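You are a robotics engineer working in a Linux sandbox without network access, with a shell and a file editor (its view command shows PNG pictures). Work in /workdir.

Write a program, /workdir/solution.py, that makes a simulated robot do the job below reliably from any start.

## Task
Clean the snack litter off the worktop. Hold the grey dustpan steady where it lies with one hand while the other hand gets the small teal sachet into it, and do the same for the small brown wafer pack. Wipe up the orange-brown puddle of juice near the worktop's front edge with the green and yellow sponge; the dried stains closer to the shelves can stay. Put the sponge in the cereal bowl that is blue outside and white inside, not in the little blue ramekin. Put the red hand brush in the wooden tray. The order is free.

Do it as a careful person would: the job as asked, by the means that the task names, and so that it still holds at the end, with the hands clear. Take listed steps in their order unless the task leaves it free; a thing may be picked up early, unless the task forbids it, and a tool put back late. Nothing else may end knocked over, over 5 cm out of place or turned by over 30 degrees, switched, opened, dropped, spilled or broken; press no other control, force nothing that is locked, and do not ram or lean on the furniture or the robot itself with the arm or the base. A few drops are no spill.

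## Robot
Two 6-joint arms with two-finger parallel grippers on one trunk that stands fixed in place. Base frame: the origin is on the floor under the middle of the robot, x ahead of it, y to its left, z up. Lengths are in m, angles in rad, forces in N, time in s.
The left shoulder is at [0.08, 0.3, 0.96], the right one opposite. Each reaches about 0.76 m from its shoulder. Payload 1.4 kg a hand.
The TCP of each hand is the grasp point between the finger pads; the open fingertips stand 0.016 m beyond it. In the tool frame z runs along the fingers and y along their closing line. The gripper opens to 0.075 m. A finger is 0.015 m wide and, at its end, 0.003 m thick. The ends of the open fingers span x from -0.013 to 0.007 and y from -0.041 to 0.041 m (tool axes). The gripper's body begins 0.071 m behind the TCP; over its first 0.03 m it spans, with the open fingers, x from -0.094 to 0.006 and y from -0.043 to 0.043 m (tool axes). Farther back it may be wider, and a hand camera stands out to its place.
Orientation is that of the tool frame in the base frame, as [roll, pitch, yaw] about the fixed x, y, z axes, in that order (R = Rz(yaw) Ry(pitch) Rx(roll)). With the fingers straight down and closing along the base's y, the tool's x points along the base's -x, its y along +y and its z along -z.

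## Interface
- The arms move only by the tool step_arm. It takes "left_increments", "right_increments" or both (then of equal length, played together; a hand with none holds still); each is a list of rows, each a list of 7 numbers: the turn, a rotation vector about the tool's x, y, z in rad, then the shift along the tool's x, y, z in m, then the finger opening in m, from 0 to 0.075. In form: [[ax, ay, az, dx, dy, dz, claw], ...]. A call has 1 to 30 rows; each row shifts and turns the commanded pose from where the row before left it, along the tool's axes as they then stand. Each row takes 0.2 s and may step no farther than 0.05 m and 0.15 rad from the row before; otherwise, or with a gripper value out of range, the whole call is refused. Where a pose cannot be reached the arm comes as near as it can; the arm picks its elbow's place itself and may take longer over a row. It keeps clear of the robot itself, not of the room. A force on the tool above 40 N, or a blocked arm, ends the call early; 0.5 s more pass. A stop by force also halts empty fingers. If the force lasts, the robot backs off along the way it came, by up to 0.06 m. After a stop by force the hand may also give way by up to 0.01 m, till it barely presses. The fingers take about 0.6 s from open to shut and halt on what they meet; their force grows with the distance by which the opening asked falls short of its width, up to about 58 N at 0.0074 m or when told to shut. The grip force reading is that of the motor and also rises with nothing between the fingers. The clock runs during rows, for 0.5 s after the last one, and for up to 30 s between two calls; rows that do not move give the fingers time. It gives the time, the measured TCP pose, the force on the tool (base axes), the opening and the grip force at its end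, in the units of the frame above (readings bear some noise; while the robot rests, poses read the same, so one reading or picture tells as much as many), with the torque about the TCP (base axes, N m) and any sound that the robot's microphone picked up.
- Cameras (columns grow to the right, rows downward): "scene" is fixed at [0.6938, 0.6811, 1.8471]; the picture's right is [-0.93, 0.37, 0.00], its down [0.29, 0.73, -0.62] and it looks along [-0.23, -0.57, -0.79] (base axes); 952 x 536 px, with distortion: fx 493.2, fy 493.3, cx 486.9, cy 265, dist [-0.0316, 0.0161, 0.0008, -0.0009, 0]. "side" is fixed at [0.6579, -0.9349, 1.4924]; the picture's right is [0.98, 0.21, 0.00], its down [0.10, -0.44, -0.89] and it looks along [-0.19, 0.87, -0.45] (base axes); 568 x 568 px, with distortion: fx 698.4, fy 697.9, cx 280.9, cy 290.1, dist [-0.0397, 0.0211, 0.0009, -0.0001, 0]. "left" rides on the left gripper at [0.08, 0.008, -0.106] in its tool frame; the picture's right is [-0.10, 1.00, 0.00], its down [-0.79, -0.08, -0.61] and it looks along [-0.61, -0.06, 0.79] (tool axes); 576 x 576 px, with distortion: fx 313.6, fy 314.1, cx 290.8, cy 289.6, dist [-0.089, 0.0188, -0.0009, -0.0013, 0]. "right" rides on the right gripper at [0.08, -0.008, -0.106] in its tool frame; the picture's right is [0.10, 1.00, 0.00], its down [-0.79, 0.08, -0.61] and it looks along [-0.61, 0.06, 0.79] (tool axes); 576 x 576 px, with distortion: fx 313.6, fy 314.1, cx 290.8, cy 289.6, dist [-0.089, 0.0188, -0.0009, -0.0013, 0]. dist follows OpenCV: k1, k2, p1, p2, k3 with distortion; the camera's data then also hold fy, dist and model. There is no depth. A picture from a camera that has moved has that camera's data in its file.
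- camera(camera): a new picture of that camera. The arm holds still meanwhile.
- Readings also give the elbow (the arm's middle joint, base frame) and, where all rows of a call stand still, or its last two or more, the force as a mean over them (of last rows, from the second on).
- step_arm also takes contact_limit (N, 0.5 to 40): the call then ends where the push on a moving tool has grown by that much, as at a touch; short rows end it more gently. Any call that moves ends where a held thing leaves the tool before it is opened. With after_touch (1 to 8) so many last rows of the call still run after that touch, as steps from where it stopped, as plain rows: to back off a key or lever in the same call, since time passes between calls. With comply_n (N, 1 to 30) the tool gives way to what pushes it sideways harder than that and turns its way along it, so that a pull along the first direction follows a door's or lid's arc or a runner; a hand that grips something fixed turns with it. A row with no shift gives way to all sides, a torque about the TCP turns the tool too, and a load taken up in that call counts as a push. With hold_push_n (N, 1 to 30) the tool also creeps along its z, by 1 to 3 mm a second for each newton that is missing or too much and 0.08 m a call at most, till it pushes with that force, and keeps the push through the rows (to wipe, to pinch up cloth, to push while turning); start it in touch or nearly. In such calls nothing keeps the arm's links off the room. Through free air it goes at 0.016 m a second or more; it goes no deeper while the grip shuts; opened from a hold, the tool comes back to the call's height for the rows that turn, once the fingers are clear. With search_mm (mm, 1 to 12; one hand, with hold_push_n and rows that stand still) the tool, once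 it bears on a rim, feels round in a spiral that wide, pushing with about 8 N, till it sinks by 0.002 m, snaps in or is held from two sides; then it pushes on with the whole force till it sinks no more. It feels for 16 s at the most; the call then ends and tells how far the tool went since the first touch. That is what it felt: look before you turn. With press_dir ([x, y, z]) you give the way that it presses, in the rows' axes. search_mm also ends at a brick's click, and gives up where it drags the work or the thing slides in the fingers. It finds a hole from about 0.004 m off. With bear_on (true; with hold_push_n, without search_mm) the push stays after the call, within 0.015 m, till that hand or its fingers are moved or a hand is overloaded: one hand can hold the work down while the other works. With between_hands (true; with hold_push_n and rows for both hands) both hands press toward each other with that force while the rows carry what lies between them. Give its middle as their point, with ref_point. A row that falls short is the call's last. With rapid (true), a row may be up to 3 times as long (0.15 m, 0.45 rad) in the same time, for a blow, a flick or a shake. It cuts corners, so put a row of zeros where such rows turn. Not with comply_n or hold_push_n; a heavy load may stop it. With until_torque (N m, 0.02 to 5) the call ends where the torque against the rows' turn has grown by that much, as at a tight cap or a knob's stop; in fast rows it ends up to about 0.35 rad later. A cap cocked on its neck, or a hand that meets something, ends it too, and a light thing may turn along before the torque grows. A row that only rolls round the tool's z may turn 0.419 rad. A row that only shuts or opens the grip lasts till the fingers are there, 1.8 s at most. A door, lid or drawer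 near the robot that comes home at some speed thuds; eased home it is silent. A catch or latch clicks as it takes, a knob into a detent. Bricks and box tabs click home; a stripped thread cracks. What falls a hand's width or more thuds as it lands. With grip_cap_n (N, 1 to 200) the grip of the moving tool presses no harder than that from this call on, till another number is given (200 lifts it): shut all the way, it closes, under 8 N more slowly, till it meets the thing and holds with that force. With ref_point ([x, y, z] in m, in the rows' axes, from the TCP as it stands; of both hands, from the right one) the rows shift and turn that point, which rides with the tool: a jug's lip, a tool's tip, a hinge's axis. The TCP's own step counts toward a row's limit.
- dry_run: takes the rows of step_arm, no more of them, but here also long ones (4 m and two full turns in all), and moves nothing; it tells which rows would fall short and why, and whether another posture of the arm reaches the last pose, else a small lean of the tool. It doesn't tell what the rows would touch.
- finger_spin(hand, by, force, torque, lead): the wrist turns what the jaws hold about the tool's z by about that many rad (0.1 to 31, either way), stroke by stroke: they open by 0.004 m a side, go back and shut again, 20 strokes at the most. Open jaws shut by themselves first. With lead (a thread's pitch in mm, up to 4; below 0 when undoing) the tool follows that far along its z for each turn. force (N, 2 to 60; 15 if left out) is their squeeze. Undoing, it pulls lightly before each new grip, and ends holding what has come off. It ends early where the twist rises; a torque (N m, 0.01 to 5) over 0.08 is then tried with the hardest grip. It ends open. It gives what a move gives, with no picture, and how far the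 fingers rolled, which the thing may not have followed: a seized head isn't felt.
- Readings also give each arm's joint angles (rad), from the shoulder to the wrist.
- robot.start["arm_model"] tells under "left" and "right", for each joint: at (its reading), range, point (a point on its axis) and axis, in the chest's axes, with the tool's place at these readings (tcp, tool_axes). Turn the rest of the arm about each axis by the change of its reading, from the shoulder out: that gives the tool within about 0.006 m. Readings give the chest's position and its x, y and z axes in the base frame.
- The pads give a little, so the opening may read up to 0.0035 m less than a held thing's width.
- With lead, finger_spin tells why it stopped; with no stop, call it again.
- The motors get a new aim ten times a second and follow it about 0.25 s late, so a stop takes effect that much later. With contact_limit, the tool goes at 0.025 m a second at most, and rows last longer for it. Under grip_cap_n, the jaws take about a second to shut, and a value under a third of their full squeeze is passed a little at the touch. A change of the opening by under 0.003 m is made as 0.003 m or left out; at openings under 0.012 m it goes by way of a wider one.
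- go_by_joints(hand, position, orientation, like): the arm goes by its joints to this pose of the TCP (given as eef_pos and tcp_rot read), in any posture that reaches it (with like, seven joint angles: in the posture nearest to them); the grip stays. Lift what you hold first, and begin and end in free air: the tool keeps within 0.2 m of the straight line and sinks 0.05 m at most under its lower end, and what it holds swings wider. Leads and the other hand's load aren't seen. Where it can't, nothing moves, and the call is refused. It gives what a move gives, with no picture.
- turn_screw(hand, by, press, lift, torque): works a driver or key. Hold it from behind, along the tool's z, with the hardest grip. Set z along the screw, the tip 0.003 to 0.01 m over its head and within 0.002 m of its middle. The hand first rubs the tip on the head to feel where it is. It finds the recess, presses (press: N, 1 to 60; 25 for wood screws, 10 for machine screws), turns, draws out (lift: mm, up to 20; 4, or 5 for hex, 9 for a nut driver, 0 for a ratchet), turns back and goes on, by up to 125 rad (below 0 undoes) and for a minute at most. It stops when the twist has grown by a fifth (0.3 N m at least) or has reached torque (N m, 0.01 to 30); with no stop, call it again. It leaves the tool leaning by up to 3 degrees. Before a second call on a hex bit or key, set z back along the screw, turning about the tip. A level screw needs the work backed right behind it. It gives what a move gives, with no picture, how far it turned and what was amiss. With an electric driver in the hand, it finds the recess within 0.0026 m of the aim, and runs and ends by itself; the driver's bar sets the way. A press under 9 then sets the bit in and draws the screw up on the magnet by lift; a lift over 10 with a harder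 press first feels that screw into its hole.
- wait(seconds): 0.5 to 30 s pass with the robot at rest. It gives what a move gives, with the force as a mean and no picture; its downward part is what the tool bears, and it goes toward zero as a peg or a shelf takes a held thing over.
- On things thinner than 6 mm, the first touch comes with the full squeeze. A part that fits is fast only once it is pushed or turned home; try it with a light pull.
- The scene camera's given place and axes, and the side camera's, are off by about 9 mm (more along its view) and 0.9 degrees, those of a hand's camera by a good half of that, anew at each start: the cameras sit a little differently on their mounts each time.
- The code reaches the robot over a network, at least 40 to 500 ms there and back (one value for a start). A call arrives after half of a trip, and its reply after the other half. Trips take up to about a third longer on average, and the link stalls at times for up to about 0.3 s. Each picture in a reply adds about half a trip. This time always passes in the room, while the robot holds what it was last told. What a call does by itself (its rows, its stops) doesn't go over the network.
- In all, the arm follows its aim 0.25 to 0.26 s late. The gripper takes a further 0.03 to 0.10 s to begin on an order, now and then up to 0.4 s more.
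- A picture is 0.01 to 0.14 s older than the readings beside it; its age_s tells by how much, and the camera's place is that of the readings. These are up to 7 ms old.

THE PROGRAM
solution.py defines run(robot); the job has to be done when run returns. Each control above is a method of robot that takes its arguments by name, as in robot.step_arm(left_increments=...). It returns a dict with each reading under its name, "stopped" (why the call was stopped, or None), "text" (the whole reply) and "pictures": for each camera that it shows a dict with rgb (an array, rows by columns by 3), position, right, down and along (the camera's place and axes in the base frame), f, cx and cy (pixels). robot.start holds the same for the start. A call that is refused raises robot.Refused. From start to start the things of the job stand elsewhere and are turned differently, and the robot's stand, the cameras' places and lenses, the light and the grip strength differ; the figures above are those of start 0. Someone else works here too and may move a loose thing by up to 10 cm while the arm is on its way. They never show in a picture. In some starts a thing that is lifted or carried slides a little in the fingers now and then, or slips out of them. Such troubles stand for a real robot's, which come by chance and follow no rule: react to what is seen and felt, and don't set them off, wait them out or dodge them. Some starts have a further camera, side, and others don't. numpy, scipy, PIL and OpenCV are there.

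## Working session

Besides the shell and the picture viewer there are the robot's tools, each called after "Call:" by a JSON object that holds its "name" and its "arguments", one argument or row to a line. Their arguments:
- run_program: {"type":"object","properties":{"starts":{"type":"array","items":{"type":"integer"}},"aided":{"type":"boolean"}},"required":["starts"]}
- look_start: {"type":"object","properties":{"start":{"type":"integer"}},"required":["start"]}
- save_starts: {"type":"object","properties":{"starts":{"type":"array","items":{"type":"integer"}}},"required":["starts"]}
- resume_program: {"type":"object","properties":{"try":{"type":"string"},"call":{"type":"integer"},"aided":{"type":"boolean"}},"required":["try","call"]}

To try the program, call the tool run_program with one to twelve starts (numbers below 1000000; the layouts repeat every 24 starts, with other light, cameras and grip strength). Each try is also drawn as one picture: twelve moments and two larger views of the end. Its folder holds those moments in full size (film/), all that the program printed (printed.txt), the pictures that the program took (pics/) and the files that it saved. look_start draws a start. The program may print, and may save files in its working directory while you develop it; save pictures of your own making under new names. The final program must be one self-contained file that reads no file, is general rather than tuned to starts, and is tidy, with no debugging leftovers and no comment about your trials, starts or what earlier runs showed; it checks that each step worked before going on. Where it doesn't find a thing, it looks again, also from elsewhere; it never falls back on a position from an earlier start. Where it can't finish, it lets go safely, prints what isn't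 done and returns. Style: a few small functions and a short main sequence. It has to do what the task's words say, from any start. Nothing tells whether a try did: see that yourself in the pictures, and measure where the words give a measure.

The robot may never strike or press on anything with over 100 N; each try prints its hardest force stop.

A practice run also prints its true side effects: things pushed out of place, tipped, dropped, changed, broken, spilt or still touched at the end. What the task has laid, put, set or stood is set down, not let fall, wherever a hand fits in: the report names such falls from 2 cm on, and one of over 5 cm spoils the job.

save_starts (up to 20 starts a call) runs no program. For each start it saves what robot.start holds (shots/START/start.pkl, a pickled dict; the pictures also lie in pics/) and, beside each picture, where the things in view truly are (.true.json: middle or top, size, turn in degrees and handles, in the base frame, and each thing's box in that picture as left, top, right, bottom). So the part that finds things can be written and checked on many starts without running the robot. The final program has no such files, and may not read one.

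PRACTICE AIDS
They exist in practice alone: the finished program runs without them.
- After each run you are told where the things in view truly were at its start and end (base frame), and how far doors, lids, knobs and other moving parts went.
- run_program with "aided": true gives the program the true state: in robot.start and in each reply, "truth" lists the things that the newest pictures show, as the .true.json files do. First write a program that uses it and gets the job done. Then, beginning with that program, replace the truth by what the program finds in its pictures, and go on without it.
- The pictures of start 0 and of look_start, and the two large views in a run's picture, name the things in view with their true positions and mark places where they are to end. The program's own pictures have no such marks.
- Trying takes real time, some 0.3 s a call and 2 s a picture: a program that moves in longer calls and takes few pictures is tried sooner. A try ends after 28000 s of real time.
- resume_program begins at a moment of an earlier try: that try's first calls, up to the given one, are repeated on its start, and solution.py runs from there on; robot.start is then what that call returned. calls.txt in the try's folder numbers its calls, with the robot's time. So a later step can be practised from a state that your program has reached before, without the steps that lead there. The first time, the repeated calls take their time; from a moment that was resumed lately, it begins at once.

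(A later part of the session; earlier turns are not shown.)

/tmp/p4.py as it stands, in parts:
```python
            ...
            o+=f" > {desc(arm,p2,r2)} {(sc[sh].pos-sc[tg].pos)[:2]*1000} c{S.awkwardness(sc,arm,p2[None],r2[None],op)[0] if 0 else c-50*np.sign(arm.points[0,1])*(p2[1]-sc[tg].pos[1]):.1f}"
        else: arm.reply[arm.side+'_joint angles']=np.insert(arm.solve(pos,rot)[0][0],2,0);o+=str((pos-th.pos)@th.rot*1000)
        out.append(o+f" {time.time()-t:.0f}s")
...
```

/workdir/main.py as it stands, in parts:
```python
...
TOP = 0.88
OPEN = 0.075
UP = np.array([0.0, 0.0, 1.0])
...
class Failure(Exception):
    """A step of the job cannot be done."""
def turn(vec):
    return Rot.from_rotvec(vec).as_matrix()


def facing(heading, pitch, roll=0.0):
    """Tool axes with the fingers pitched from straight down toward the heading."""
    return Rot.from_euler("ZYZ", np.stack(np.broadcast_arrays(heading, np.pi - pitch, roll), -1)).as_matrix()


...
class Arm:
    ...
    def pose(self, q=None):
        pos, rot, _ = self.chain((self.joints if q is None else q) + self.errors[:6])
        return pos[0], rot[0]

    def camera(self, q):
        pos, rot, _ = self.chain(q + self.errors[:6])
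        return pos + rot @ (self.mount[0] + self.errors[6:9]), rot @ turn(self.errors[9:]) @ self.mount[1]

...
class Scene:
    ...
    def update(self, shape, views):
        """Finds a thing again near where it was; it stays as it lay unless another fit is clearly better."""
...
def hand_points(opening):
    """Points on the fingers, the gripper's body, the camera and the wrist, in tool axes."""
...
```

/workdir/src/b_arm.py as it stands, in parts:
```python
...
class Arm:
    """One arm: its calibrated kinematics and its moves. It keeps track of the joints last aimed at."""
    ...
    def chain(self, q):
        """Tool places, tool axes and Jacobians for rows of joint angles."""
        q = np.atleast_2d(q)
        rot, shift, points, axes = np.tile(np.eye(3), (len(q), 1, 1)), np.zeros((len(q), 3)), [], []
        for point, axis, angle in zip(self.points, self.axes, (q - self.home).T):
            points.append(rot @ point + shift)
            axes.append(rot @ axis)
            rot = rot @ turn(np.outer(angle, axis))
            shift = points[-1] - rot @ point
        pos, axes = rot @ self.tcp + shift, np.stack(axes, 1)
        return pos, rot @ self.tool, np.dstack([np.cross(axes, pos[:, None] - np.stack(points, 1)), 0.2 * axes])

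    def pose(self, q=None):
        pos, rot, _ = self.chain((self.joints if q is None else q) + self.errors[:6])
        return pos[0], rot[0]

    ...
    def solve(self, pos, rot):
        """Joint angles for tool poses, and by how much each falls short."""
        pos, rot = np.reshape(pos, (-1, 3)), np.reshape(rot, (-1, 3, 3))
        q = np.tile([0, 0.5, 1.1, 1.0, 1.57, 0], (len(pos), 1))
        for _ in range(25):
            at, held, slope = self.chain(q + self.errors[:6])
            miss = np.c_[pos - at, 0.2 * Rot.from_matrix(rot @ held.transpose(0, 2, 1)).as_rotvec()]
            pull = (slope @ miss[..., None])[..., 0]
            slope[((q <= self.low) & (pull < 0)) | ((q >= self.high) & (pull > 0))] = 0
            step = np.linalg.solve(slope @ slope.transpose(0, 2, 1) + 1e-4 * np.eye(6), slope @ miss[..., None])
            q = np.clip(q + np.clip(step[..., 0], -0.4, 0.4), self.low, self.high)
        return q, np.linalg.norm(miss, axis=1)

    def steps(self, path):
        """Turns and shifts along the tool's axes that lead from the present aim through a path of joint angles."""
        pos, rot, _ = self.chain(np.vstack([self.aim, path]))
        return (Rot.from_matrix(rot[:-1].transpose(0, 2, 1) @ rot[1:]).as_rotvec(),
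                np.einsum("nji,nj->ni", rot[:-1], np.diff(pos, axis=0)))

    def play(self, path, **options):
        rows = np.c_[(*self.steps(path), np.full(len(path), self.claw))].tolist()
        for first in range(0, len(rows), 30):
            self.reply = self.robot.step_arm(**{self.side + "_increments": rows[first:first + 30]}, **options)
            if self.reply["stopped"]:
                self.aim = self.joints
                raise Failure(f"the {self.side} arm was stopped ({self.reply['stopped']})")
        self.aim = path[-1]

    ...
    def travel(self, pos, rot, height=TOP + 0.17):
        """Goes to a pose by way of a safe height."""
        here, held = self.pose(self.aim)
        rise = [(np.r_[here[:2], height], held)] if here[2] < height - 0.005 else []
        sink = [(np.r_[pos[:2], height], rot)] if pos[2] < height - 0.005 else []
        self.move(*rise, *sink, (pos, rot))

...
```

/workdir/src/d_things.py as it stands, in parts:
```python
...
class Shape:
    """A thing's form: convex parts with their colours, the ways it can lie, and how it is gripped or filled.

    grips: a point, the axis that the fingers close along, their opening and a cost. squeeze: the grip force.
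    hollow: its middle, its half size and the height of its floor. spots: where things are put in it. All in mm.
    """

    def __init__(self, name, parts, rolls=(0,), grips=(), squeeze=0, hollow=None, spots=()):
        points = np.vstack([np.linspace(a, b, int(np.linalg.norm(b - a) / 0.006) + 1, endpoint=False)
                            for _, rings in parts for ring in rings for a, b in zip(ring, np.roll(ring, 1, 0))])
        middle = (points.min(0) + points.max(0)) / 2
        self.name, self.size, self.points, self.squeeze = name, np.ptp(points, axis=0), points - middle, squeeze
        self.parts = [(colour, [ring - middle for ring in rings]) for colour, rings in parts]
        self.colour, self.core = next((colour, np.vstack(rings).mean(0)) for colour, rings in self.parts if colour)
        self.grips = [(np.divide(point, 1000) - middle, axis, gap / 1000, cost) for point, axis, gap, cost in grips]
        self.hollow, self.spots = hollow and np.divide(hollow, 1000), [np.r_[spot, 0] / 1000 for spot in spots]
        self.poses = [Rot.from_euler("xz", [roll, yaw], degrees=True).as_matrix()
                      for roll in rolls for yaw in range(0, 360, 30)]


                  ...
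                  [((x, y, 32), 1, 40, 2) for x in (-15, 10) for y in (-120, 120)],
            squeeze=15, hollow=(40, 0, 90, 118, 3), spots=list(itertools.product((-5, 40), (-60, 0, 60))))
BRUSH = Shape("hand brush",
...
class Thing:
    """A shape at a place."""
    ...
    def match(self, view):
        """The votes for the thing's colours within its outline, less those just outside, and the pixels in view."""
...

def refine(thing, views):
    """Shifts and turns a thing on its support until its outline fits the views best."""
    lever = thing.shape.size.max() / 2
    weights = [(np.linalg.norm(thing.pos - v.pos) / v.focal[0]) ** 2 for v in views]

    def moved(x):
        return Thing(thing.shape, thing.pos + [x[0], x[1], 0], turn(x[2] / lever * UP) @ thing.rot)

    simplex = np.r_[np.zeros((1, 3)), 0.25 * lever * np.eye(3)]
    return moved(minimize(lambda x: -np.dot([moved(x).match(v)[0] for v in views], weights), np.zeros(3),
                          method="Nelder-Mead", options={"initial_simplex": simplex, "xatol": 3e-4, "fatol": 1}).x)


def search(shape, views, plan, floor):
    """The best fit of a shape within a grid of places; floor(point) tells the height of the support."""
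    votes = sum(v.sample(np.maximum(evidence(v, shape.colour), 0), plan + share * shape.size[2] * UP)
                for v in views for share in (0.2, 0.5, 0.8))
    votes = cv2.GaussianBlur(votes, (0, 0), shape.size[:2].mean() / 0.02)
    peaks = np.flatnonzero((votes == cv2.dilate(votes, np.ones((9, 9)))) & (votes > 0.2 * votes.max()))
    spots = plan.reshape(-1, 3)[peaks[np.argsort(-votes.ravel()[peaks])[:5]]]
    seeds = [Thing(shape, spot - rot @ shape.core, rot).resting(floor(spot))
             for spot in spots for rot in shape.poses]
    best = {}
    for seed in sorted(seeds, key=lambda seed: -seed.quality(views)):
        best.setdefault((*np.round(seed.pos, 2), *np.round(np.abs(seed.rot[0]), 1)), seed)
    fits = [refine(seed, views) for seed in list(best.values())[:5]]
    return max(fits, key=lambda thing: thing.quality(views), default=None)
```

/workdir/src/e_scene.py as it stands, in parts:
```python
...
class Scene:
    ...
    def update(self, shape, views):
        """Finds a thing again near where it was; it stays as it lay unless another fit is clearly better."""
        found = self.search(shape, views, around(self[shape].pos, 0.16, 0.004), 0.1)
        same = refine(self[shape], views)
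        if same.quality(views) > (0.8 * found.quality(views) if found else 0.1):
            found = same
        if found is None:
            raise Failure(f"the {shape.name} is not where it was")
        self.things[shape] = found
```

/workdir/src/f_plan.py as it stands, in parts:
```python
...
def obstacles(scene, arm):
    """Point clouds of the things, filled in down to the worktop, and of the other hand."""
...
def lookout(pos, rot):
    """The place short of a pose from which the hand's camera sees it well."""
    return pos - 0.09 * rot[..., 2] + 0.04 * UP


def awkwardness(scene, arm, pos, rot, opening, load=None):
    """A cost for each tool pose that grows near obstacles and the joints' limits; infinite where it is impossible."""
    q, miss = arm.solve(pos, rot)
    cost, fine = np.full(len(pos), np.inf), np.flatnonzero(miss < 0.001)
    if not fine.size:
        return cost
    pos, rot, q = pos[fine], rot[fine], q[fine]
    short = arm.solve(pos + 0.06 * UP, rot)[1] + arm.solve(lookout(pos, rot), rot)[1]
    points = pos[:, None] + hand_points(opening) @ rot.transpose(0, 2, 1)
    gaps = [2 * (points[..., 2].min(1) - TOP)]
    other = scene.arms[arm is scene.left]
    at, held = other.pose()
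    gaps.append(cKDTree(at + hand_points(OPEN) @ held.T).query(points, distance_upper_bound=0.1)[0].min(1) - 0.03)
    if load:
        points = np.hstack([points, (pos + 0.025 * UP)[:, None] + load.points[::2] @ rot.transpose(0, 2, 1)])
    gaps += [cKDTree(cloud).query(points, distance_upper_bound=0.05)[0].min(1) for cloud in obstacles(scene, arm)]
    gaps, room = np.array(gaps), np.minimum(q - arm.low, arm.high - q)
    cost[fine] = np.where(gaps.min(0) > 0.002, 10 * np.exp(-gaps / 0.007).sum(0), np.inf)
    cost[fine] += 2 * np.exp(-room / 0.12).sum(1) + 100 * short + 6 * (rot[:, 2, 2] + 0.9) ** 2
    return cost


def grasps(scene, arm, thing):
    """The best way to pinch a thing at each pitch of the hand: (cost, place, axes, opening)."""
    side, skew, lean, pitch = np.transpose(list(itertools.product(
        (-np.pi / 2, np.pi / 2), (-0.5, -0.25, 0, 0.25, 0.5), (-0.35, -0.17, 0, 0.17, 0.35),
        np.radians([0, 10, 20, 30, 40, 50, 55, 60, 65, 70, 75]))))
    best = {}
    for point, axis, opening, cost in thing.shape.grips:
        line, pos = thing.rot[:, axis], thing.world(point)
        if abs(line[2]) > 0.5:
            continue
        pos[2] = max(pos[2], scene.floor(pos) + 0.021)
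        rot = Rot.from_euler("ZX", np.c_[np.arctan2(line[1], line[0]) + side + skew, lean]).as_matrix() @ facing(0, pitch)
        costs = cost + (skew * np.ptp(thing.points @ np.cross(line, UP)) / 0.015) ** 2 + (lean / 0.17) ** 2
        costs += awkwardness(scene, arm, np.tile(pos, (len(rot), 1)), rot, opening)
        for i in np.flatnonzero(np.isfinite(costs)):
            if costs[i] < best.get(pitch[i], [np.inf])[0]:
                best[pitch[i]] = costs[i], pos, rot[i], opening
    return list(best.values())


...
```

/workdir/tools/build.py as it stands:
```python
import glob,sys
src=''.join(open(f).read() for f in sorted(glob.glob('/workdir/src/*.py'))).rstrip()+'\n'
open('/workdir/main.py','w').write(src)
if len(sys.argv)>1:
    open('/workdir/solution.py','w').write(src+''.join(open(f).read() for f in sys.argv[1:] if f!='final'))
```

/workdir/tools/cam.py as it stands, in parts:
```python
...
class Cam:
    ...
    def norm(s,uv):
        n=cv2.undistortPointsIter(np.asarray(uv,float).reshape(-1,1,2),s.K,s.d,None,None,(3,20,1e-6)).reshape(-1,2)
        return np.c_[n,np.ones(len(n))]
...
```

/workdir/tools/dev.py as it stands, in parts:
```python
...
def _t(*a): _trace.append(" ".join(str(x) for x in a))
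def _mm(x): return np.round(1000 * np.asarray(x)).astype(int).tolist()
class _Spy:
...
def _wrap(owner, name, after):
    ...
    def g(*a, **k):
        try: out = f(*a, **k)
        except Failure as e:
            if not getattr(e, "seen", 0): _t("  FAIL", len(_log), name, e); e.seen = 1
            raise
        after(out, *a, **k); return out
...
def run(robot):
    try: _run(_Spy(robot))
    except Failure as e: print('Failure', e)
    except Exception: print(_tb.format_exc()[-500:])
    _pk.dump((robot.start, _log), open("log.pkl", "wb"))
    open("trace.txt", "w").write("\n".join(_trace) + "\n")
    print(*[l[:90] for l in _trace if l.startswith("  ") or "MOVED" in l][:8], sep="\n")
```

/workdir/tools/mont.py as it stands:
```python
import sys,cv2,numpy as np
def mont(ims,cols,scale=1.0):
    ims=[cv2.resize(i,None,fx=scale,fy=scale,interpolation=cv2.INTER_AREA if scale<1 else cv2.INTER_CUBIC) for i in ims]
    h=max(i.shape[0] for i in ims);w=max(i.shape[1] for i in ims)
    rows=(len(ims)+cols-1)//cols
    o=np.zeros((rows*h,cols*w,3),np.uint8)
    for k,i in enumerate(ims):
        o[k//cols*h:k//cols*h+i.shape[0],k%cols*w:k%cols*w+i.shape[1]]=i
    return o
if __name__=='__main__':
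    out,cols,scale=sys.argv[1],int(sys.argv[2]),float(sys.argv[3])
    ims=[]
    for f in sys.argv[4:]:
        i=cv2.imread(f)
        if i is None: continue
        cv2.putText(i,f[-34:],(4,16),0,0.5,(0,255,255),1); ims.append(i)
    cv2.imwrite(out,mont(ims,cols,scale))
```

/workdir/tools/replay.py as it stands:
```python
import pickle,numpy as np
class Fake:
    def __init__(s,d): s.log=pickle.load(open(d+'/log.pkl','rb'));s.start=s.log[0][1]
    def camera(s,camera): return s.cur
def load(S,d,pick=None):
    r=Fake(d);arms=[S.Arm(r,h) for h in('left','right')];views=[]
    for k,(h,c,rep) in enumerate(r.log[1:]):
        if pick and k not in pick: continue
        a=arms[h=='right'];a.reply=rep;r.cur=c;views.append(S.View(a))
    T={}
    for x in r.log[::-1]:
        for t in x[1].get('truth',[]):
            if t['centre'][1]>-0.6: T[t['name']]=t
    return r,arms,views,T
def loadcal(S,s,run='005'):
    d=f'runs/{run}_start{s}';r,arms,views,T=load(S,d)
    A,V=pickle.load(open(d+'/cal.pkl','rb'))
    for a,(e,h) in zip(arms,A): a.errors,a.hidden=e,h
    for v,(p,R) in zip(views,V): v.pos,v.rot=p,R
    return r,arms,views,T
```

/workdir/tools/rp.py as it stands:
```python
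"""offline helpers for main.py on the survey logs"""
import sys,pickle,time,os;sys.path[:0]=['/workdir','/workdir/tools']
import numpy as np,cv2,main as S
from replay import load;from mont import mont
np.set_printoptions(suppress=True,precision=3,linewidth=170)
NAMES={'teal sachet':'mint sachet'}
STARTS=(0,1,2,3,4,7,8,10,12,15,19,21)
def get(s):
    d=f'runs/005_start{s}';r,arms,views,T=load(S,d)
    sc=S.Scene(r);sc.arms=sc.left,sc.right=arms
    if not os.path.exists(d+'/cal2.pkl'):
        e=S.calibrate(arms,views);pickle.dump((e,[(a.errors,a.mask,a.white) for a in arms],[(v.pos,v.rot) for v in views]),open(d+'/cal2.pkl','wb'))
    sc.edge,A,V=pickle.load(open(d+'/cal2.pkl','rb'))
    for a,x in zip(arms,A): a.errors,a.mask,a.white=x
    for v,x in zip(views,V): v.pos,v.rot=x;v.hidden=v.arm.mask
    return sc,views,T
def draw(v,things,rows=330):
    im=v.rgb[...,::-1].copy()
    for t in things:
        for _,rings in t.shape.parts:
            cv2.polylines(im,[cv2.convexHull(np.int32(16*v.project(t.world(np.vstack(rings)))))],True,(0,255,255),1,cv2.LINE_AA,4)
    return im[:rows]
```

```bash
cd /workdir && cat runs/009_start0/trace.txt && python3 - <<'E'
import pickle
st,log=pickle.load(open('runs/009_start0/log.pkl','rb'))
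for n,k,o in log[-2:]: print(n,len(k.get('left_increments',[])),o['text'][:900],'\n')
E
python3 tools/mont.py view/a.png 3 0.9 runs/009_start0/o*tray.jpg $(ls runs/009_start0/film/* | tail -n 1)
```

```text
26 survey  tray[586, -335] stpan[547, 47] brush[508, -138]  bowl[659, 384] mekin[530, 761] ponge[463, 439] achet[442, 210]  pack[765, 252] [810]
30 see hand brush  [506, -137, 919] d [-2, 1] y0 q0.60/0.60 
33 settle r p30 h-4 l0 err [-1, -1, 0] aim [0, -1, -3] F [-2.0, -1.0, 0.0]
35 settle r p30 h-4 l0 err [0, 1, 0] aim [-1, 0, -6] F [0.0, -0.0, 2.0]
36 grip r (0.0, 40) 36 34.6
39 see wooden tray MOVED [622, -338, 911] d [35, -2] y1 q0.64/0.68 
44 settle r p30 h-19 l0 err [-1, -1, 2] aim [4, -2, 19] F [14.0, -0.0, 4.0]
46 settle r p30 h-19 l0 err [-1, 0, -1] aim [6, -1, 19] F [4.0, 0.0, -2.0]
47 grip r (0.062,) 62 0.0
52 see hand brush  [617, -339, 931] d [-4, -2] y0 q0.58/0.59 
56 see dustpan  [547, 50, 912] d [1, 2] y-0 q0.40/0.41 
59 settle r p30 h-0 l0 err [0, 0, 1] aim [1, 1, 9] F [-2.0, -1.0, -3.0]
61 settle r p30 h-0 l0 err [0, 0, 1] aim [1, 1, 7] F [3.0, 5.0, 1.0]
62 grip r (0.0, 15) 22 12.6
66 see teal sachet  [438, 212, 913] d [-5, 2] y5 q0.42/0.55 
69 settle l p50 h-79 l0 err [0, 0, 0] aim [0, 0, -5] F [-4.0, -0.0, -1.0]
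70 settle l p50 h-79 l0 err [1, -1, 0] aim [0, 0, -5] F [0.0, -0.0, 1.0]
71 grip l (0.0, 4) 3 6.1
  FAIL 74 settle the left hand is held up on its way
step_arm 18 time_s: 151.6
left_eef_pos: [0.5757, 0.0002, 0.9972]
left_tcp_rot: [-3.131, 0.915, 1.85]
left_ft_force: [-1.3, 1.5, -0.2]
left_ft_torque: [0.02, 0.04, -0.05]
left_opening: 0.0029
left_finger_force: 6.4
left_joint angles: [0.386, 1.082, 0.0, 0.29, 1.103, 0.89, -0.665]
left_elbow: [0.2942, 0.2051, 1.084]
right_eef_pos: [0.4173, 0.0541, 0.9354]
right_tcp_rot: [3.078, 0.524, 3.06]
right_ft_force: [0.1, -0.2, 0.6]
right_ft_torque: [-0.02, -0.05, -0.07]
right_opening: 0.0218
right_finger_force: 12.4
right_joint angles: [0.84, 0.682, 0.0, 1.11, 0.963, 1.939, 0.833]
right_elbow: [0.1848, -0.161, 1.1649]
left joints allow a turn about the tool's z of: [0.524, 0.0]
chest position: [-0.0001, -0.0, 0.96]
chest axes: [[1.0, 0.0, 0.0], [0.0, 1.0, 0.0], [0.0, 0.0, 1.0]] 

step_arm 5 time_s: 152.6
left_eef_pos: [0.577, -0.0009, 0.9946]
left_tcp_rot: [-3.135, 0.916, 1.848]
left_ft_force: [-1.6, 1.6, 1.6]
left_ft_torque: [0.01, 0.04, -0.02]
left_opening: 0.0029
left_finger_force: 6.6
left_joint angles: [0.387, 1.087, 0.0, 0.29, 1.094, 0.89, -0.665]
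left_elbow: [0.2951, 0.2038, 1.0829]
left hand out of reach, approached as far as the arm can: row 2 (row 2: the arm would meet the other arm; short by 0.013 m and 0.017 rad)
right_eef_pos: [0.4173, 0.0541, 0.9354]
right_tcp_rot: [3.078, 0.524, 3.06]
right_ft_force: [0.4, -0.2, -0.1]
right_ft_torque: [-0.01, -0.04, -0.04]
right_opening: 0.0218
right_finger_force: 12.4
right_joint angles: [0.84, 0.682, 0.0, 1.11, 0.963, 1.939, 0.833]
right_elbow: [0.1848, -0.161, 1.1649]
left joints allow a turn about the tool's z of: [0.524, 0.0]
chest position: [-0.0001, -0.0, 0.96]
chest axes: [[1.0, 0.0, 0.0], [0.0, 1.0, 0.0], [0.0, 0.0,  
```

View /workdir/runs/009_start0/film.png

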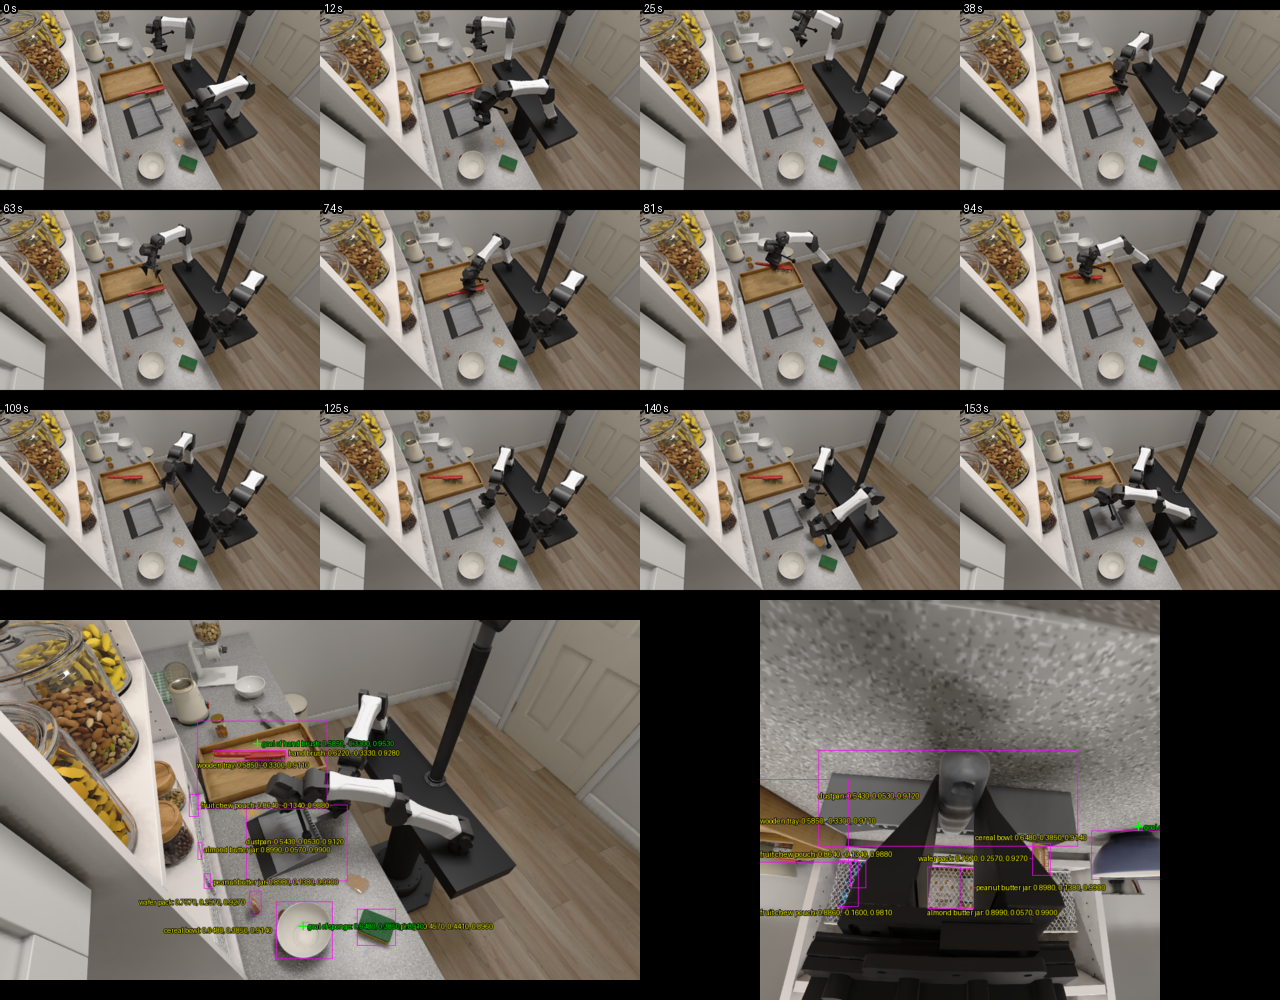

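```bash
cd /workdir && python3 - <<'E'
import sys;sys.path[:0]=['/workdir/tools']
from rp import *
st,log=pickle.load(open('runs/009_start0/log.pkl','rb'))
o=log[-1][2];print([k for k in o if not k.startswith(('left_','right_'))]); print([k for k in o if k.startswith('left')], o['stopped'])
for i,(n,k,o) in enumerate(log):
    if 'short' in o['text']: print(i+1,[l for l in o['text'].split('\n') if 'short' in l])
m=st['arm_model']['left']
for p,a,r,at in zip(m['point'],m['axis'],m['range'],m['at']): print(np.array(p),np.array(a),np.array(r),at)
print(m['tcp'],m['tool_axes'])
E
```

```text
['stopped', 'text', 'time_s', 'left hand out of reach, approached as far as the arm can', "left joints allow a turn about the tool's z of", 'chest position', 'chest axes', 'pictures']
['left_eef_pos', 'left_tcp_rot', 'left_ft_force', 'left_ft_torque', 'left_opening', 'left_finger_force', 'left_joint angles', 'left_elbow', 'left hand out of reach, approached as far as the arm can', "left joints allow a turn about the tool's z of"] None
74 ['left hand out of reach, approached as far as the arm can: row 2 (row 2: the arm would meet the other arm; short by 0.013 m and 0.017 rad)']
[ 0.06   0.3   -0.041] [ 0.  0. -1.] [-2.583  3.019] 0.00489
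[0.08 0.3  0.  ] [0.005 1.    0.   ] [-1.536  2.059] 0.08308
[0.08 0.3  0.  ] [0. 0. 0.] [0. 0.] 0.0
[0.102 0.3   0.263] [0.005 1.    0.   ] [0.035 3.054] 1.52542
[0.349 0.299 0.314] [0.005 1.    0.   ] [-1.536  1.536] 1.52943
[0.389 0.298 0.24 ] [ 1.    -0.005  0.004] [0.035 3.107] 1.57813
[0.349 0.299 0.204] [-0.004 -0.007  1.   ] [-2.059  2.059] -0.00367
[0.3059, 0.3002, 0.0734] [[-1.0, 0.0085, -0.0038], [0.0084, 0.9999, 0.0073], [0.0039, 0.0073, -1.0]]
```

```bash
cd /workdir && python3 - <<'E'
p='src/b_arm.py';s=open(p).read()
s=s.replace('''        """Tool places, tool axes and Jacobians for rows of joint angles."""''','''        """For rows of joint angles: the tool's places and axes, and the joints' places and axes."""''')
s=s.replace('''        pos, axes = rot @ self.tcp + shift, np.stack(axes, 1)
        return pos, rot @ self.tool, np.dstack([np.cross(axes, pos[:, None] - np.stack(points, 1)), 0.2 * axes])
''','''        return rot @ self.tcp + shift, rot @ self.tool, np.stack(points, 1), np.stack(axes, 1)

    def links(self, q):
        """Points along the arm from its elbow to its hand, for rows of joint angles."""
        points = self.chain(q + self.errors[:6])[2][:, 2:]
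        return np.hstack([points[:, :-1] + share * np.diff(points, axis=1) for share in np.linspace(0, 1, 6)])
''')
s=s.replace("pos, rot, _ = self.chain(","pos, rot, *_ = self.chain(")
s=s.replace('''            at, held, slope = self.chain(q + self.errors[:6])
''','''            at, held, points, axes = self.chain(q + self.errors[:6])
            slope = np.dstack([np.cross(axes, at[:, None] - points), 0.2 * axes])
''')
s=s.replace('''            if self.reply["stopped"]:
                self.aim = self.joints
                raise Failure(f"the {self.side} arm was stopped ({self.reply['stopped']})")
''','''            if trouble := self.reply["stopped"] or next((v for k, v in self.reply.items() if "out of reach" in k), None):
                self.aim = self.joints
                raise Failure(f"the {self.side} arm was stopped ({trouble})")
''')
open(p,'w').write(s)
E
python3 tools/build.py
cat > /tmp/probe.py <<'E'


def run(robot):
    import pickle
    st = pickle.loads(START)
    class R: start = st
    left, right = Arm(R, "left"), Arm(R, "right")
    rng, out = np.random.default_rng(0), []
    for a in (left, right): a.robot = robot; a.reply = robot.start; a.aim = a.joints
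    for pitch, y in ((30, 0.05), (60, 0.05), (50, 0.10)):
        right.travel(np.array([0.41, y, 1.02]), facing(0, np.radians(pitch)), 1.0)
        for _ in range(70):
            pos = np.array([rng.uniform(.4, .62), y + rng.uniform(-.08, .2), rng.uniform(1.0, 1.12)])
            rot = facing(np.radians(rng.uniform(-90, 10)), np.radians(rng.uniform(30, 70)))
            q, miss = left.solve(pos, rot)
            if miss[0] > .001: continue
            rows = np.c_[(*left.steps(q), [0.075])].tolist()
            r = robot.dry_run(left_increments=rows)
            out.append((q[0], right.joints, r["text"]))
    pickle.dump(out, open("out.pkl", "wb"))
    print(len(out), out[0][2][:300])
E
python3 - <<'E'
s=open('/tmp/probe.py').read().replace("    st = pickle.loads(START)\n    class R: start = st\n","    R = robot\n")
open('/tmp/probe.py','w').write(s)
E
python3 tools/build.py /tmp/probe.py
```

```text
(no output)
```

Call:
{"name": "run_program", "arguments": {
  "starts": [0],
  "aided": true
}}

```text
start 0: the program ran to its end; ended at 29 s after 162 calls; force stops 0; side effects: sponge was laid on the spill, not wiped over it; picture: runs/010_start0/film.png
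truly, at the start (base frame, m): dustpan middle [0.542, 0.05, 0.912], turned 0.0 degrees; mint sachet middle [0.44, 0.212, 0.913], turned -101.0 degrees; wafer pack middle [0.757, 0.257, 0.927], turned -99.0 degrees; sponge middle [0.457, 0.441, 0.896]; cereal bowl middle [0.648, 0.385, 0.914], turned -84.0 degrees; hand brush middle [0.507, -0.133, 0.919], turned 176.0 degrees; wooden tray middle [0.585, -0.33, 0.911], turned 0.0 degrees; flour scoop middle [0.48, -0.6, 0.901], turned -70.0 degrees
truly, at the end (base frame, m): dustpan middle [0.542, 0.05, 0.912], turned 0.0 degrees; mint sachet middle [0.44, 0.212, 0.913], turned -101.0 degrees; wafer pack middle [0.757, 0.257, 0.927], turned -99.0 degrees; sponge middle [0.457, 0.441, 0.896]; cereal bowl middle [0.648, 0.385, 0.914], turned -84.0 degrees; hand brush middle [0.507, -0.133, 0.919], turned 176.0 degrees; wooden tray middle [0.585, -0.33, 0.911], turned 0.0 degrees; kitchen scale tare button middle [0.664, 0.535, 0.899], slid to -0.0 (shut 0.0, open 0.002)
truly, parts that move: kitchen scale tare button slides from 0 (shut) to 2 (open) mm: -0 at the start, -0 to -0 on the way, -0 at the end
159 every row is in reach
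```

```bash
cd /workdir && cat > /tmp/p6.py <<'E'
import sys;sys.path[:0]=['/workdir/tools']
from rp import *
from collections import Counter
from scipy.spatial.distance import cdist
import re
out=pickle.load(open('runs/010_start0/out.pkl','rb'))
print(Counter(re.sub(r'[-\d.]+','',t)[:110] for _,_,t in out))
class R: start=pickle.load(open('runs/009_start0/log.pkl','rb'))[0]
L,Rr=S.Arm(R,'left'),S.Arm(R,'right')
def body(a,q,op):
    p,r=a.pose(q);return p+S.hand_points(op)@r.T, a.links(q[None])[0]
rows=[]
for ql,qr,t in out:
    hl,ll=body(L,ql,.075);hr,lr=body(Rr,qr,.075)
    rows.append(('other arm' in t,cdist(hl,hr).min(),cdist(ll,hr).min(),cdist(hl,lr).min(),cdist(ll,lr).min()))
rows=np.array(rows);g=np.min(rows[:,1:]-[0,.035,.035,.07],1)
o=np.argsort(g)
print(''.join('X' if x else '.' for x in rows[o,0]));print(np.c_[rows[o],g[o]][rows[o,0]>0][-8:]);print(np.c_[rows[o],g[o]][rows[o,0]==0][:5])
E
python3 /tmp/p6.py
```

```text
Counter({'every row is in reach': 98, 'left hand would fall short: row  (row : the arm would meet the other arm; short by  m and  rad; no clear postu': 60, 'left hand would fall short: row  (row : the arm would meet the other arm; short by  m and  rad; another postur': 1})
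XXXXXXXXXXXXXXXXXXXXXXXXXXXXXXXXXXXXXXXXXXXXXXXXX...X...X....X.X.........X..X..X.X.........XX.X....X...........................................................
[[1.    0.006 0.04  0.069 0.087 0.005]
 [1.    0.006 0.07  0.045 0.1   0.006]
 [1.    0.016 0.046 0.108 0.076 0.006]
 [1.    0.012 0.041 0.059 0.091 0.006]
 [1.    0.064 0.061 0.161 0.079 0.009]
 [1.    0.01  0.051 0.059 0.095 0.01 ]
 [1.    0.012 0.156 0.056 0.165 0.012]
 [1.    0.023 0.054 0.101 0.093 0.019]]
[[0.    0.005 0.036 0.103 0.121 0.001]
 [0.    0.002 0.064 0.055 0.084 0.002]
 [0.    0.002 0.073 0.065 0.148 0.002]
 [0.    0.002 0.073 0.064 0.126 0.002]
 [0.    0.002 0.078 0.066 0.116 0.002]]
```

```bash
cd /workdir && python3 - <<'E'
p='src/f_plan.py';s=open(p).read()
old=s[s.index('def awkwardness('):s.index('def grasps(')]
s=s.replace(old,'''def nearest(cloud, points):
    """For each set of points, how near it comes to a cloud."""
    return cKDTree(cloud).query(points, distance_upper_bound=0.14)[0].min(1)


def arm_gap(scene, arm, q):
    """How far the arm stays from the other one, for rows of joint angles."""
    def parts(arm, q):
        pos, rot, *_ = arm.chain(q + arm.errors[:6])
        return (pos[:, None] + hand_points(OPEN)[::3] @ rot.transpose(0, 2, 1), 0.012), (arm.links(q), 0.045)

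    other = scene.arms[arm is scene.left]
    return np.min([nearest(theirs[0], ours) - a - b
                   for (ours, a), (theirs, b) in itertools.product(parts(arm, q), parts(other, other.joints))], 0)


def awkwardness(scene, arm, pos, rot, opening, load=None):
    """A cost for each tool pose that grows near obstacles and the joints' limits; infinite where it is impossible."""
    q, miss = arm.solve(pos, rot)
    cost, fine = np.full(len(pos), np.inf), np.flatnonzero(miss < 0.001)
    if not fine.size:
        return cost
    pos, rot, q = pos[fine], rot[fine], q[fine]
    raised, short = arm.solve(pos + 0.07 * UP, rot)
    points = pos[:, None] + hand_points(opening) @ rot.transpose(0, 2, 1)
    gaps = [2 * (points[..., 2].min(1) - TOP), np.minimum(arm_gap(scene, arm, q), arm_gap(scene, arm, raised))]
    if load:
        points = np.hstack([points, (pos + 0.025 * UP)[:, None] + load.points[::2] @ rot.transpose(0, 2, 1)])
    gaps = np.array(gaps + [nearest(cloud, points) for cloud in obstacles(scene, arm)])
    cost[fine] = np.where(gaps.min(0) > 0.002, 10 * np.exp(-gaps / 0.007).sum(0), np.inf)
    cost[fine] += 2 * np.exp(-np.minimum(q - arm.low, arm.high - q) / 0.12).sum(1)
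    cost[fine] += 100 * (short + arm.solve(lookout(pos, rot), rot)[1])
    return cost


''')
s=s.replace("        costs += awkwardness(scene, arm, np.tile(pos, (len(rot), 1)), rot, opening)\n","        costs += 3 * (pitch - thing.shape.pitch) ** 2 + awkwardness(scene, arm, np.tile(pos, (len(rot), 1)), rot, opening)\n")
s=s.replace("distance_upper_bound=0.14)","distance_upper_bound=reach)").replace("def nearest(cloud, points):","def nearest(cloud, points, reach=0.045):").replace("nearest(theirs[0], ours) - a","nearest(theirs[0], ours, 0.14) - a")
open(p,'w').write(s)
p='src/d_things.py';s=open(p).read()
s=s.replace("squeeze=0, hollow","squeeze=0, pitch=30, hollow").replace("squeeze: the grip force.","squeeze: the grip force.\n    pitch: the hand's best pitch.")
s=s.replace("        self.hollow, self.spots =","        self.pitch = np.radians(pitch)\n        self.hollow, self.spots =")
s=s.replace("squeeze=15, hollow","squeeze=15, pitch=65, hollow")
old=s[s.index('def refine('):s.index('def search(')]
s=s.replace(old,'''def refine(thing, views, drag=0.0):
    """Shifts and turns a thing on its support until its outline fits the views best; drag is the cost of a metre."""
    lever = thing.shape.size.max() / 2
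    weights = np.array([np.linalg.norm(thing.pos - v.pos) ** 2 for v in views])
    weights /= 1 + weights @ [thing.match(v)[1] for v in views]

    def moved(x):
        return Thing(thing.shape, thing.pos + [x[0], x[1], 0], turn(x[2] / lever * UP) @ thing.rot)

    def misfit(x):
        return drag * np.linalg.norm(x) - weights @ [moved(x).match(v)[0] for v in views]

    options = {"initial_simplex": np.r_[np.zeros((1, 3)), 0.25 * lever * np.eye(3)], "xatol": 3e-4, "fatol": 1}
    return moved(minimize(misfit, np.zeros(3), method="Nelder-Mead", options=options).x)


''')
open(p,'w').write(s)
p='src/e_scene.py';s=open(p).read()
s=s.replace("same = refine(self[shape], views)","same = refine(self[shape], views, drag=2)")
open(p,'w').write(s)
E
python3 tools/build.py tools/dev.py
sed -i "s/else: arm.reply\[arm.side+'_joint angles'\]=/else: arm.reply[arm.side+'_joint angles']=/" /tmp/p4.py
export OMP_NUM_THREADS=1; (python3 /tmp/p4.py 0 1 2 3 4 7 > /tmp/o1 2>&1 & python3 /tmp/p4.py 8 10 12 15 19 21 > /tmp/o2 2>&1; wait); cat /tmp/o1 /tmp/o2 | cut -d'|' -f1,2,3,4 | sed 's/ l0//g; s/\[[^]]*\] [0-9]s|achet/|achet/'
```

```text
0|stpan p55 h-0 o60 z51 c0.9|achet p40 h-84 o55 z30 c1.2 > p50 h-69 [ 40. -60.] c6.0 2s| pack p70 h-2 o65 z70 c1.9 > p70 h-77 [40. 60.] c0.7 1s
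1|stpan p55 h-1 o60 z51 c0.9|achet p40 h-50 o55 z30 c1.2 > p40 h-65 [41. 59.] c0.7 2s| pack p70 h-17 o55 z70 c1.8 > p70 h-92 [ -6. -60.] c3.4 1s
2|stpan p55 h-1 o60 z51 c0.9|achet p50 h-69 o55 z30 c1.4 > p50 h-84 [ 39. -60.] c0.6 2s| pack p40 h13 o55 z70 c1.2 > p40 h-62 [40. -0.] c1.0 2s
3|stpan p55 h-5 o60 z51 c0.9|achet p40 h4 o55 z30 c7.4 > p40 h-41 [45. 56.] c1.7 1s| pack p60 h21 o55 z70 c1.7 > p60 h-84 [-10. -59.] c6.2 1s
4|stpan p55 h2 o60 z51 c0.9|achet p55 h-36 o55 z48 c0.9 > p55 h-36 [-7. 60.] c5.6 1s| pack p60 h21 o55 z70 c0.6 > p60 h-24 [38. 61.] c6.7 1s
7|stpan p55 h-0 o60 z51 c0.9|achet p55 h-57 o55 z48 c1.4 > p55 h-72 [ 40. -60.] c1.8 2s| pack p55 h-6 o55 z48 c1.8 > p55 h-66 [40. 60.] c0.5 1s
8|stpan p50 h-2 o40 z32 c1.5|achet p40 h-54 o55 z30 c1.6 > p40 h-24 [-38.  61.] c1.5 1s| pack p55 h-35 o55 z70 c4.5 > p55 h-20 [ 7. 60.] c1.8 1s
10|stpan p55 h-2 o60 z51 c0.9|achet p40 h-26 o55 z30 c7.0 > p50 h-86 [ 38. -61.] c1.8 2s| pack p65 h-30 o55 z70 c1.6 > p65 h-75 [42. 59.] c0.3 1s
12|stpan p55 h-1 o60 z51 c0.9[-130.   -0.   19.] 1s| pack p65 h-3 o55 z70 c0.5 > p65 h-78 [ 39. -61.] c0.6 2s|achet p40 h30 o55 z30 c1.3 > p40 h-60 [41. 59.] c0.9 2s
15|stpan p55 h0 o60 z51 c0.9|achet p60 h-29 o55 z48 c1.1 > p60 h-74 [ 40. -60.] c2.5 2s| pack p40 h-7 o55 z70 c0.8 > p40 h-67 [-5. -0.] c1.0 2s
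19|stpan p55 h3 o60 z51 c0.9[-130.    0.   19.] 1s| pack p70 h-6 o55 z70 c1.2 > p70 h-81 [ 43. -58.] c1.4 2s|achet p40 h-30 o55 z30 c0.9 > p40 h-30 [37. 62.] c1.4 1s
21|stpan p55 h2 o60 z51 c0.9|achet p60 h12 o55 z48 c1.2 > p60 h-78 [ 42. -59.] c1.7 2s| pack p55 h4 o55 z48 c1.9 > p55 h-71 [38. 61.] c0.5 1s
```

Call:
{"name": "run_program", "arguments": {
  "starts": [0]
}}

```text
start 0: the program ran to its end; ended at 252 s after 120 calls; force stops 0; side effects: dustpan is still touched; sponge was laid on the spill, not wiped over it; mint sachet was let fall 3 cm into its place; picture: runs/011_start0/film.png
truly, at the start (base frame, m): dustpan middle [0.542, 0.05, 0.912], turned 0.0 degrees; mint sachet middle [0.44, 0.212, 0.913], turned -101.0 degrees; wafer pack middle [0.757, 0.257, 0.927], turned -99.0 degrees; sponge middle [0.457, 0.441, 0.896]; cereal bowl middle [0.648, 0.385, 0.914], turned -84.0 degrees; hand brush middle [0.507, -0.133, 0.919], turned 176.0 degrees; wooden tray middle [0.585, -0.33, 0.911], turned 0.0 degrees; flour scoop middle [0.48, -0.6, 0.901], turned -70.0 degrees
truly, at the end (base frame, m): dustpan middle [0.545, 0.053, 0.912], turned 1.0 degrees; mint sachet middle [0.553, -0.011, 0.889]; wafer pack middle [0.619, 0.061, 0.893]; sponge middle [0.457, 0.441, 0.896], turned 135.0 degrees; cereal bowl middle [0.648, 0.385, 0.914], turned -84.0 degrees; hand brush middle [0.586, -0.332, 0.928], turned 131.0 degrees; wooden tray middle [0.585, -0.33, 0.911], turned 0.0 degrees; jar lid middle [0.899, 0.057, 1.045], turned -87.0 degrees; jar lid middle [0.898, 0.138, 1.044], turned -90.0 degrees; almond butter jar middle [0.899, 0.057, 0.99], turned -87.0 degrees; chopped peanut jar middle [0.878, 0.047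, 1.236], turned -90.0 degrees; peanut butter jar middle [0.898, 0.138, 0.99], turned -90.0 degrees; chocolate chip jar middle [0.877, 0.18, 1.236], turned -90.0 degrees; cracker bag middle [0.877, 0.252, 0.994], turned -90.0 degrees; fruit chew pouch middle [0.891, -0.081, 0.99], turned -93.0 degrees; fruit chew pouch middle [0.864, -0.134, 0.988], turned -93.0 degrees
truly, parts that move: kitchen scale tare button slides from 0 (shut) to 2 (open) mm: -0 at the start, -0 to -0 on the way, -0 at the end; dial turns from 0 (shut) to 355 (open) degrees: 0 at the start, 0 to 0 on the way, 0 at the end; middle pantry counter cupboard door turns from 0 (shut) to 94 (open) degrees: 0 at the start, 0 to 0 on the way, 0 at the end
Failure the wafer pack is not where it was
91 see teal sachet MOVED [561, -19, 892] d [-32, -12] y-97 q-0.37/0.42 LY
  LOST 120 wafer pack -0.27
```

```bash
cd /workdir && tail -n +7 runs/011_start0/trace.txt && python3 tools/mont.py view/a.png 4 0.8 runs/011_start0/o*achet.jpg runs/011_start0/o*pack.jpg
```

```text
48 settle r p40 h-50 l-0 err [0, 0, 2] aim [7, -4, 18] F [-1.0, 0.0, -3.0]
49 settle r p40 h-50 l-0 err [0, 0, 1] aim [7, -4, 18] F [6.0, 1.0, -1.0]
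50 grip r (0.062,) 62 0.1
55 see hand brush  [586, -340, 931] d [0, 1] y-0 q0.60/0.60 
59 see dustpan  [552, 53, 912] d [5, 7] y1 q0.18/0.22 
64 settle r p55 h1 l0 err [0, 1, -1] aim [2, -1, -4] F [-1.0, -1.0, 0.0]
66 settle r p55 h1 l0 err [1, 0, 0] aim [2, -3, -7] F [2.0, 5.0, 2.0]
67 grip r (0.0, 15) 22 12.1
71 see teal sachet  [440, 211, 913] d [-3, 1] y8 q0.44/0.55 
74 settle l p55 h-76 l0 err [0, 0, 0] aim [-1, -2, -3] F [2.0, 2.0, 2.0]
75 settle l p55 h-76 l0 err [0, 0, 1] aim [-1, -2, -3] F [-1.0, -0.0, 2.0]
76 grip l (0.0, 4) 2 5.9
82 settle l p55 h-77 l-0 err [2, 1, 0] aim [1, 0, 7] F [4.0, -2.0, 1.0]
83 settle l p55 h-77 l-0 err [1, 0, 0] aim [1, 0, 7] F [15.0, -4.0, 2.0]
84 grip l (0.055,) 55 0.1
91 see teal sachet MOVED [561, -19, 892] d [-32, -12] y-97 q-0.37/0.42 LY
95 see wafer pack  [766, 250, 927] d [1, -2] y3 q0.40/0.43 
100 settle l p70 h2 l0 err [0, 0, 5] aim [1, -2, -6] F [3.0, 1.0, 3.0]
104 settle l p70 h2 l0 err [0, 0, -2] aim [1, 0, -5] F [-0.0, -0.0, 1.0]
105 grip l (0.0, 4) 2 8.0
110 settle l p69 h-73 l-0 err [-1, 0, 1] aim [2, -1, -2] F [-3.0, 1.0, 1.0]
112 settle l p69 h-73 l-0 err [1, 0, 1] aim [0, 0, -7] F [5.0, -1.0, 2.0]
113 grip l (0.065,) 65 0.1
  LOST 120 wafer pack -0.27
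```

View /workdir/view/a.png

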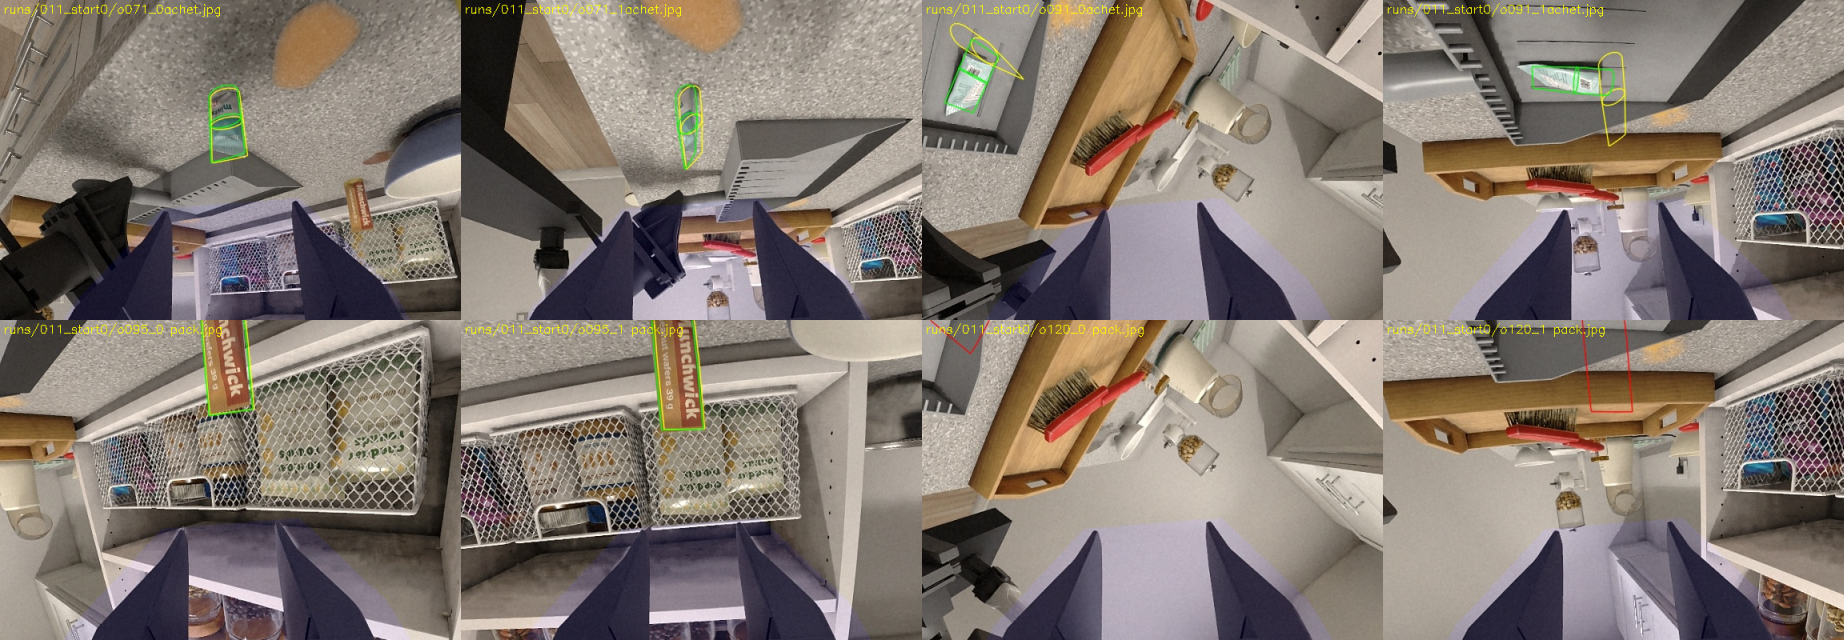

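```bash
cd /workdir && cat > tools/watch.py <<'E'


# ---- aided watch: truth and a picture after each stage
_names = ("mint sachet", "wafer pack", "sponge")
def _watch(tag):
    def after(o, a, *r, **k):
        if a.side != "left": return
        rep = a.robot.camera(camera="left"); cv2.imwrite(f"w{len(_log):03d}_{tag}.jpg", rep["pictures"]["left"]["rgb"][:480, :, ::-1])
        T = {t["name"]: t for c in ("scene",) for t in a.robot.camera(camera=c).get("truth", [])}
        T.update({t["name"]: t for t in rep.get("truth", [])})
        p = a.pose()[0]
        for n in _names:
            if n in T and np.linalg.norm(T[n]["centre"] - p) < 0.11:
                _t("   w", len(_log), tag, n[:5], "rel", _mm(T[n]["centre"] - p), "foot", T[n].get("foot_top_z"), "tilt", T[n].get("tilt"), "yaw", T[n].get("yaw"), "size", T[n].get("size"))
    return after
for _m in ("grip", "shift"): _wrap(Arm, _m, _watch(_m))
E
python3 tools/build.py tools/dev.py tools/watch.py; sed -i 's/l.startswith("  ") or/(l.startswith("  ") and l[2] != " ") or/' tools/dev.py; python3 tools/build.py tools/dev.py tools/watch.py
```

```text
(no output)
```

Call:
{"name": "run_program", "arguments": {
  "starts": [0],
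  "aided": true
}}

```text
start 0: the program ran to its end; ended at 342 s after 220 calls; force stops 0; side effects: none; picture: runs/012_start0/film.png
truly, at the start (base frame, m): dustpan middle [0.542, 0.05, 0.912], turned 0.0 degrees; mint sachet middle [0.44, 0.212, 0.913], turned -101.0 degrees; wafer pack middle [0.757, 0.257, 0.927], turned -99.0 degrees; sponge middle [0.457, 0.441, 0.896]; cereal bowl middle [0.648, 0.385, 0.914], turned -84.0 degrees; hand brush middle [0.507, -0.133, 0.919], turned 176.0 degrees; wooden tray middle [0.585, -0.33, 0.911], turned 0.0 degrees; flour scoop middle [0.48, -0.6, 0.901], turned -70.0 degrees
truly, at the end (base frame, m): dustpan middle [0.545, 0.053, 0.912], turned 0.0 degrees; mint sachet middle [0.591, -0.006, 0.917]; wafer pack middle [0.586, 0.127, 0.929]; sponge middle [0.649, 0.385, 0.92], turned 179.0 degrees; cereal bowl middle [0.648, 0.385, 0.914], turned -84.0 degrees; hand brush middle [0.587, -0.329, 0.928], turned 147.0 degrees; wooden tray middle [0.585, -0.33, 0.911], turned 0.0 degrees; flour scoop middle [0.48, -0.6, 0.901], turned -70.0 degrees; kitchen scale tare button middle [0.664, 0.535, 0.899], slid to -0.0 (shut 0.0, open 0.002)
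truly, parts that move: kitchen scale tare button slides from 0 (shut) to 2 (open) mm: -0 at the start, -0 to -0 on the way, -0 at the end; dial turns from 0 (shut) to 355 (open) degrees: 0 at the start, 0 to 0 on the way, 0 at the end; middle pantry counter cupboard door turns from 0 (shut) to 94 (open) degrees: 0 at the start, 0 to 0 on the way, 0 at the end
left []
left []
left []
```

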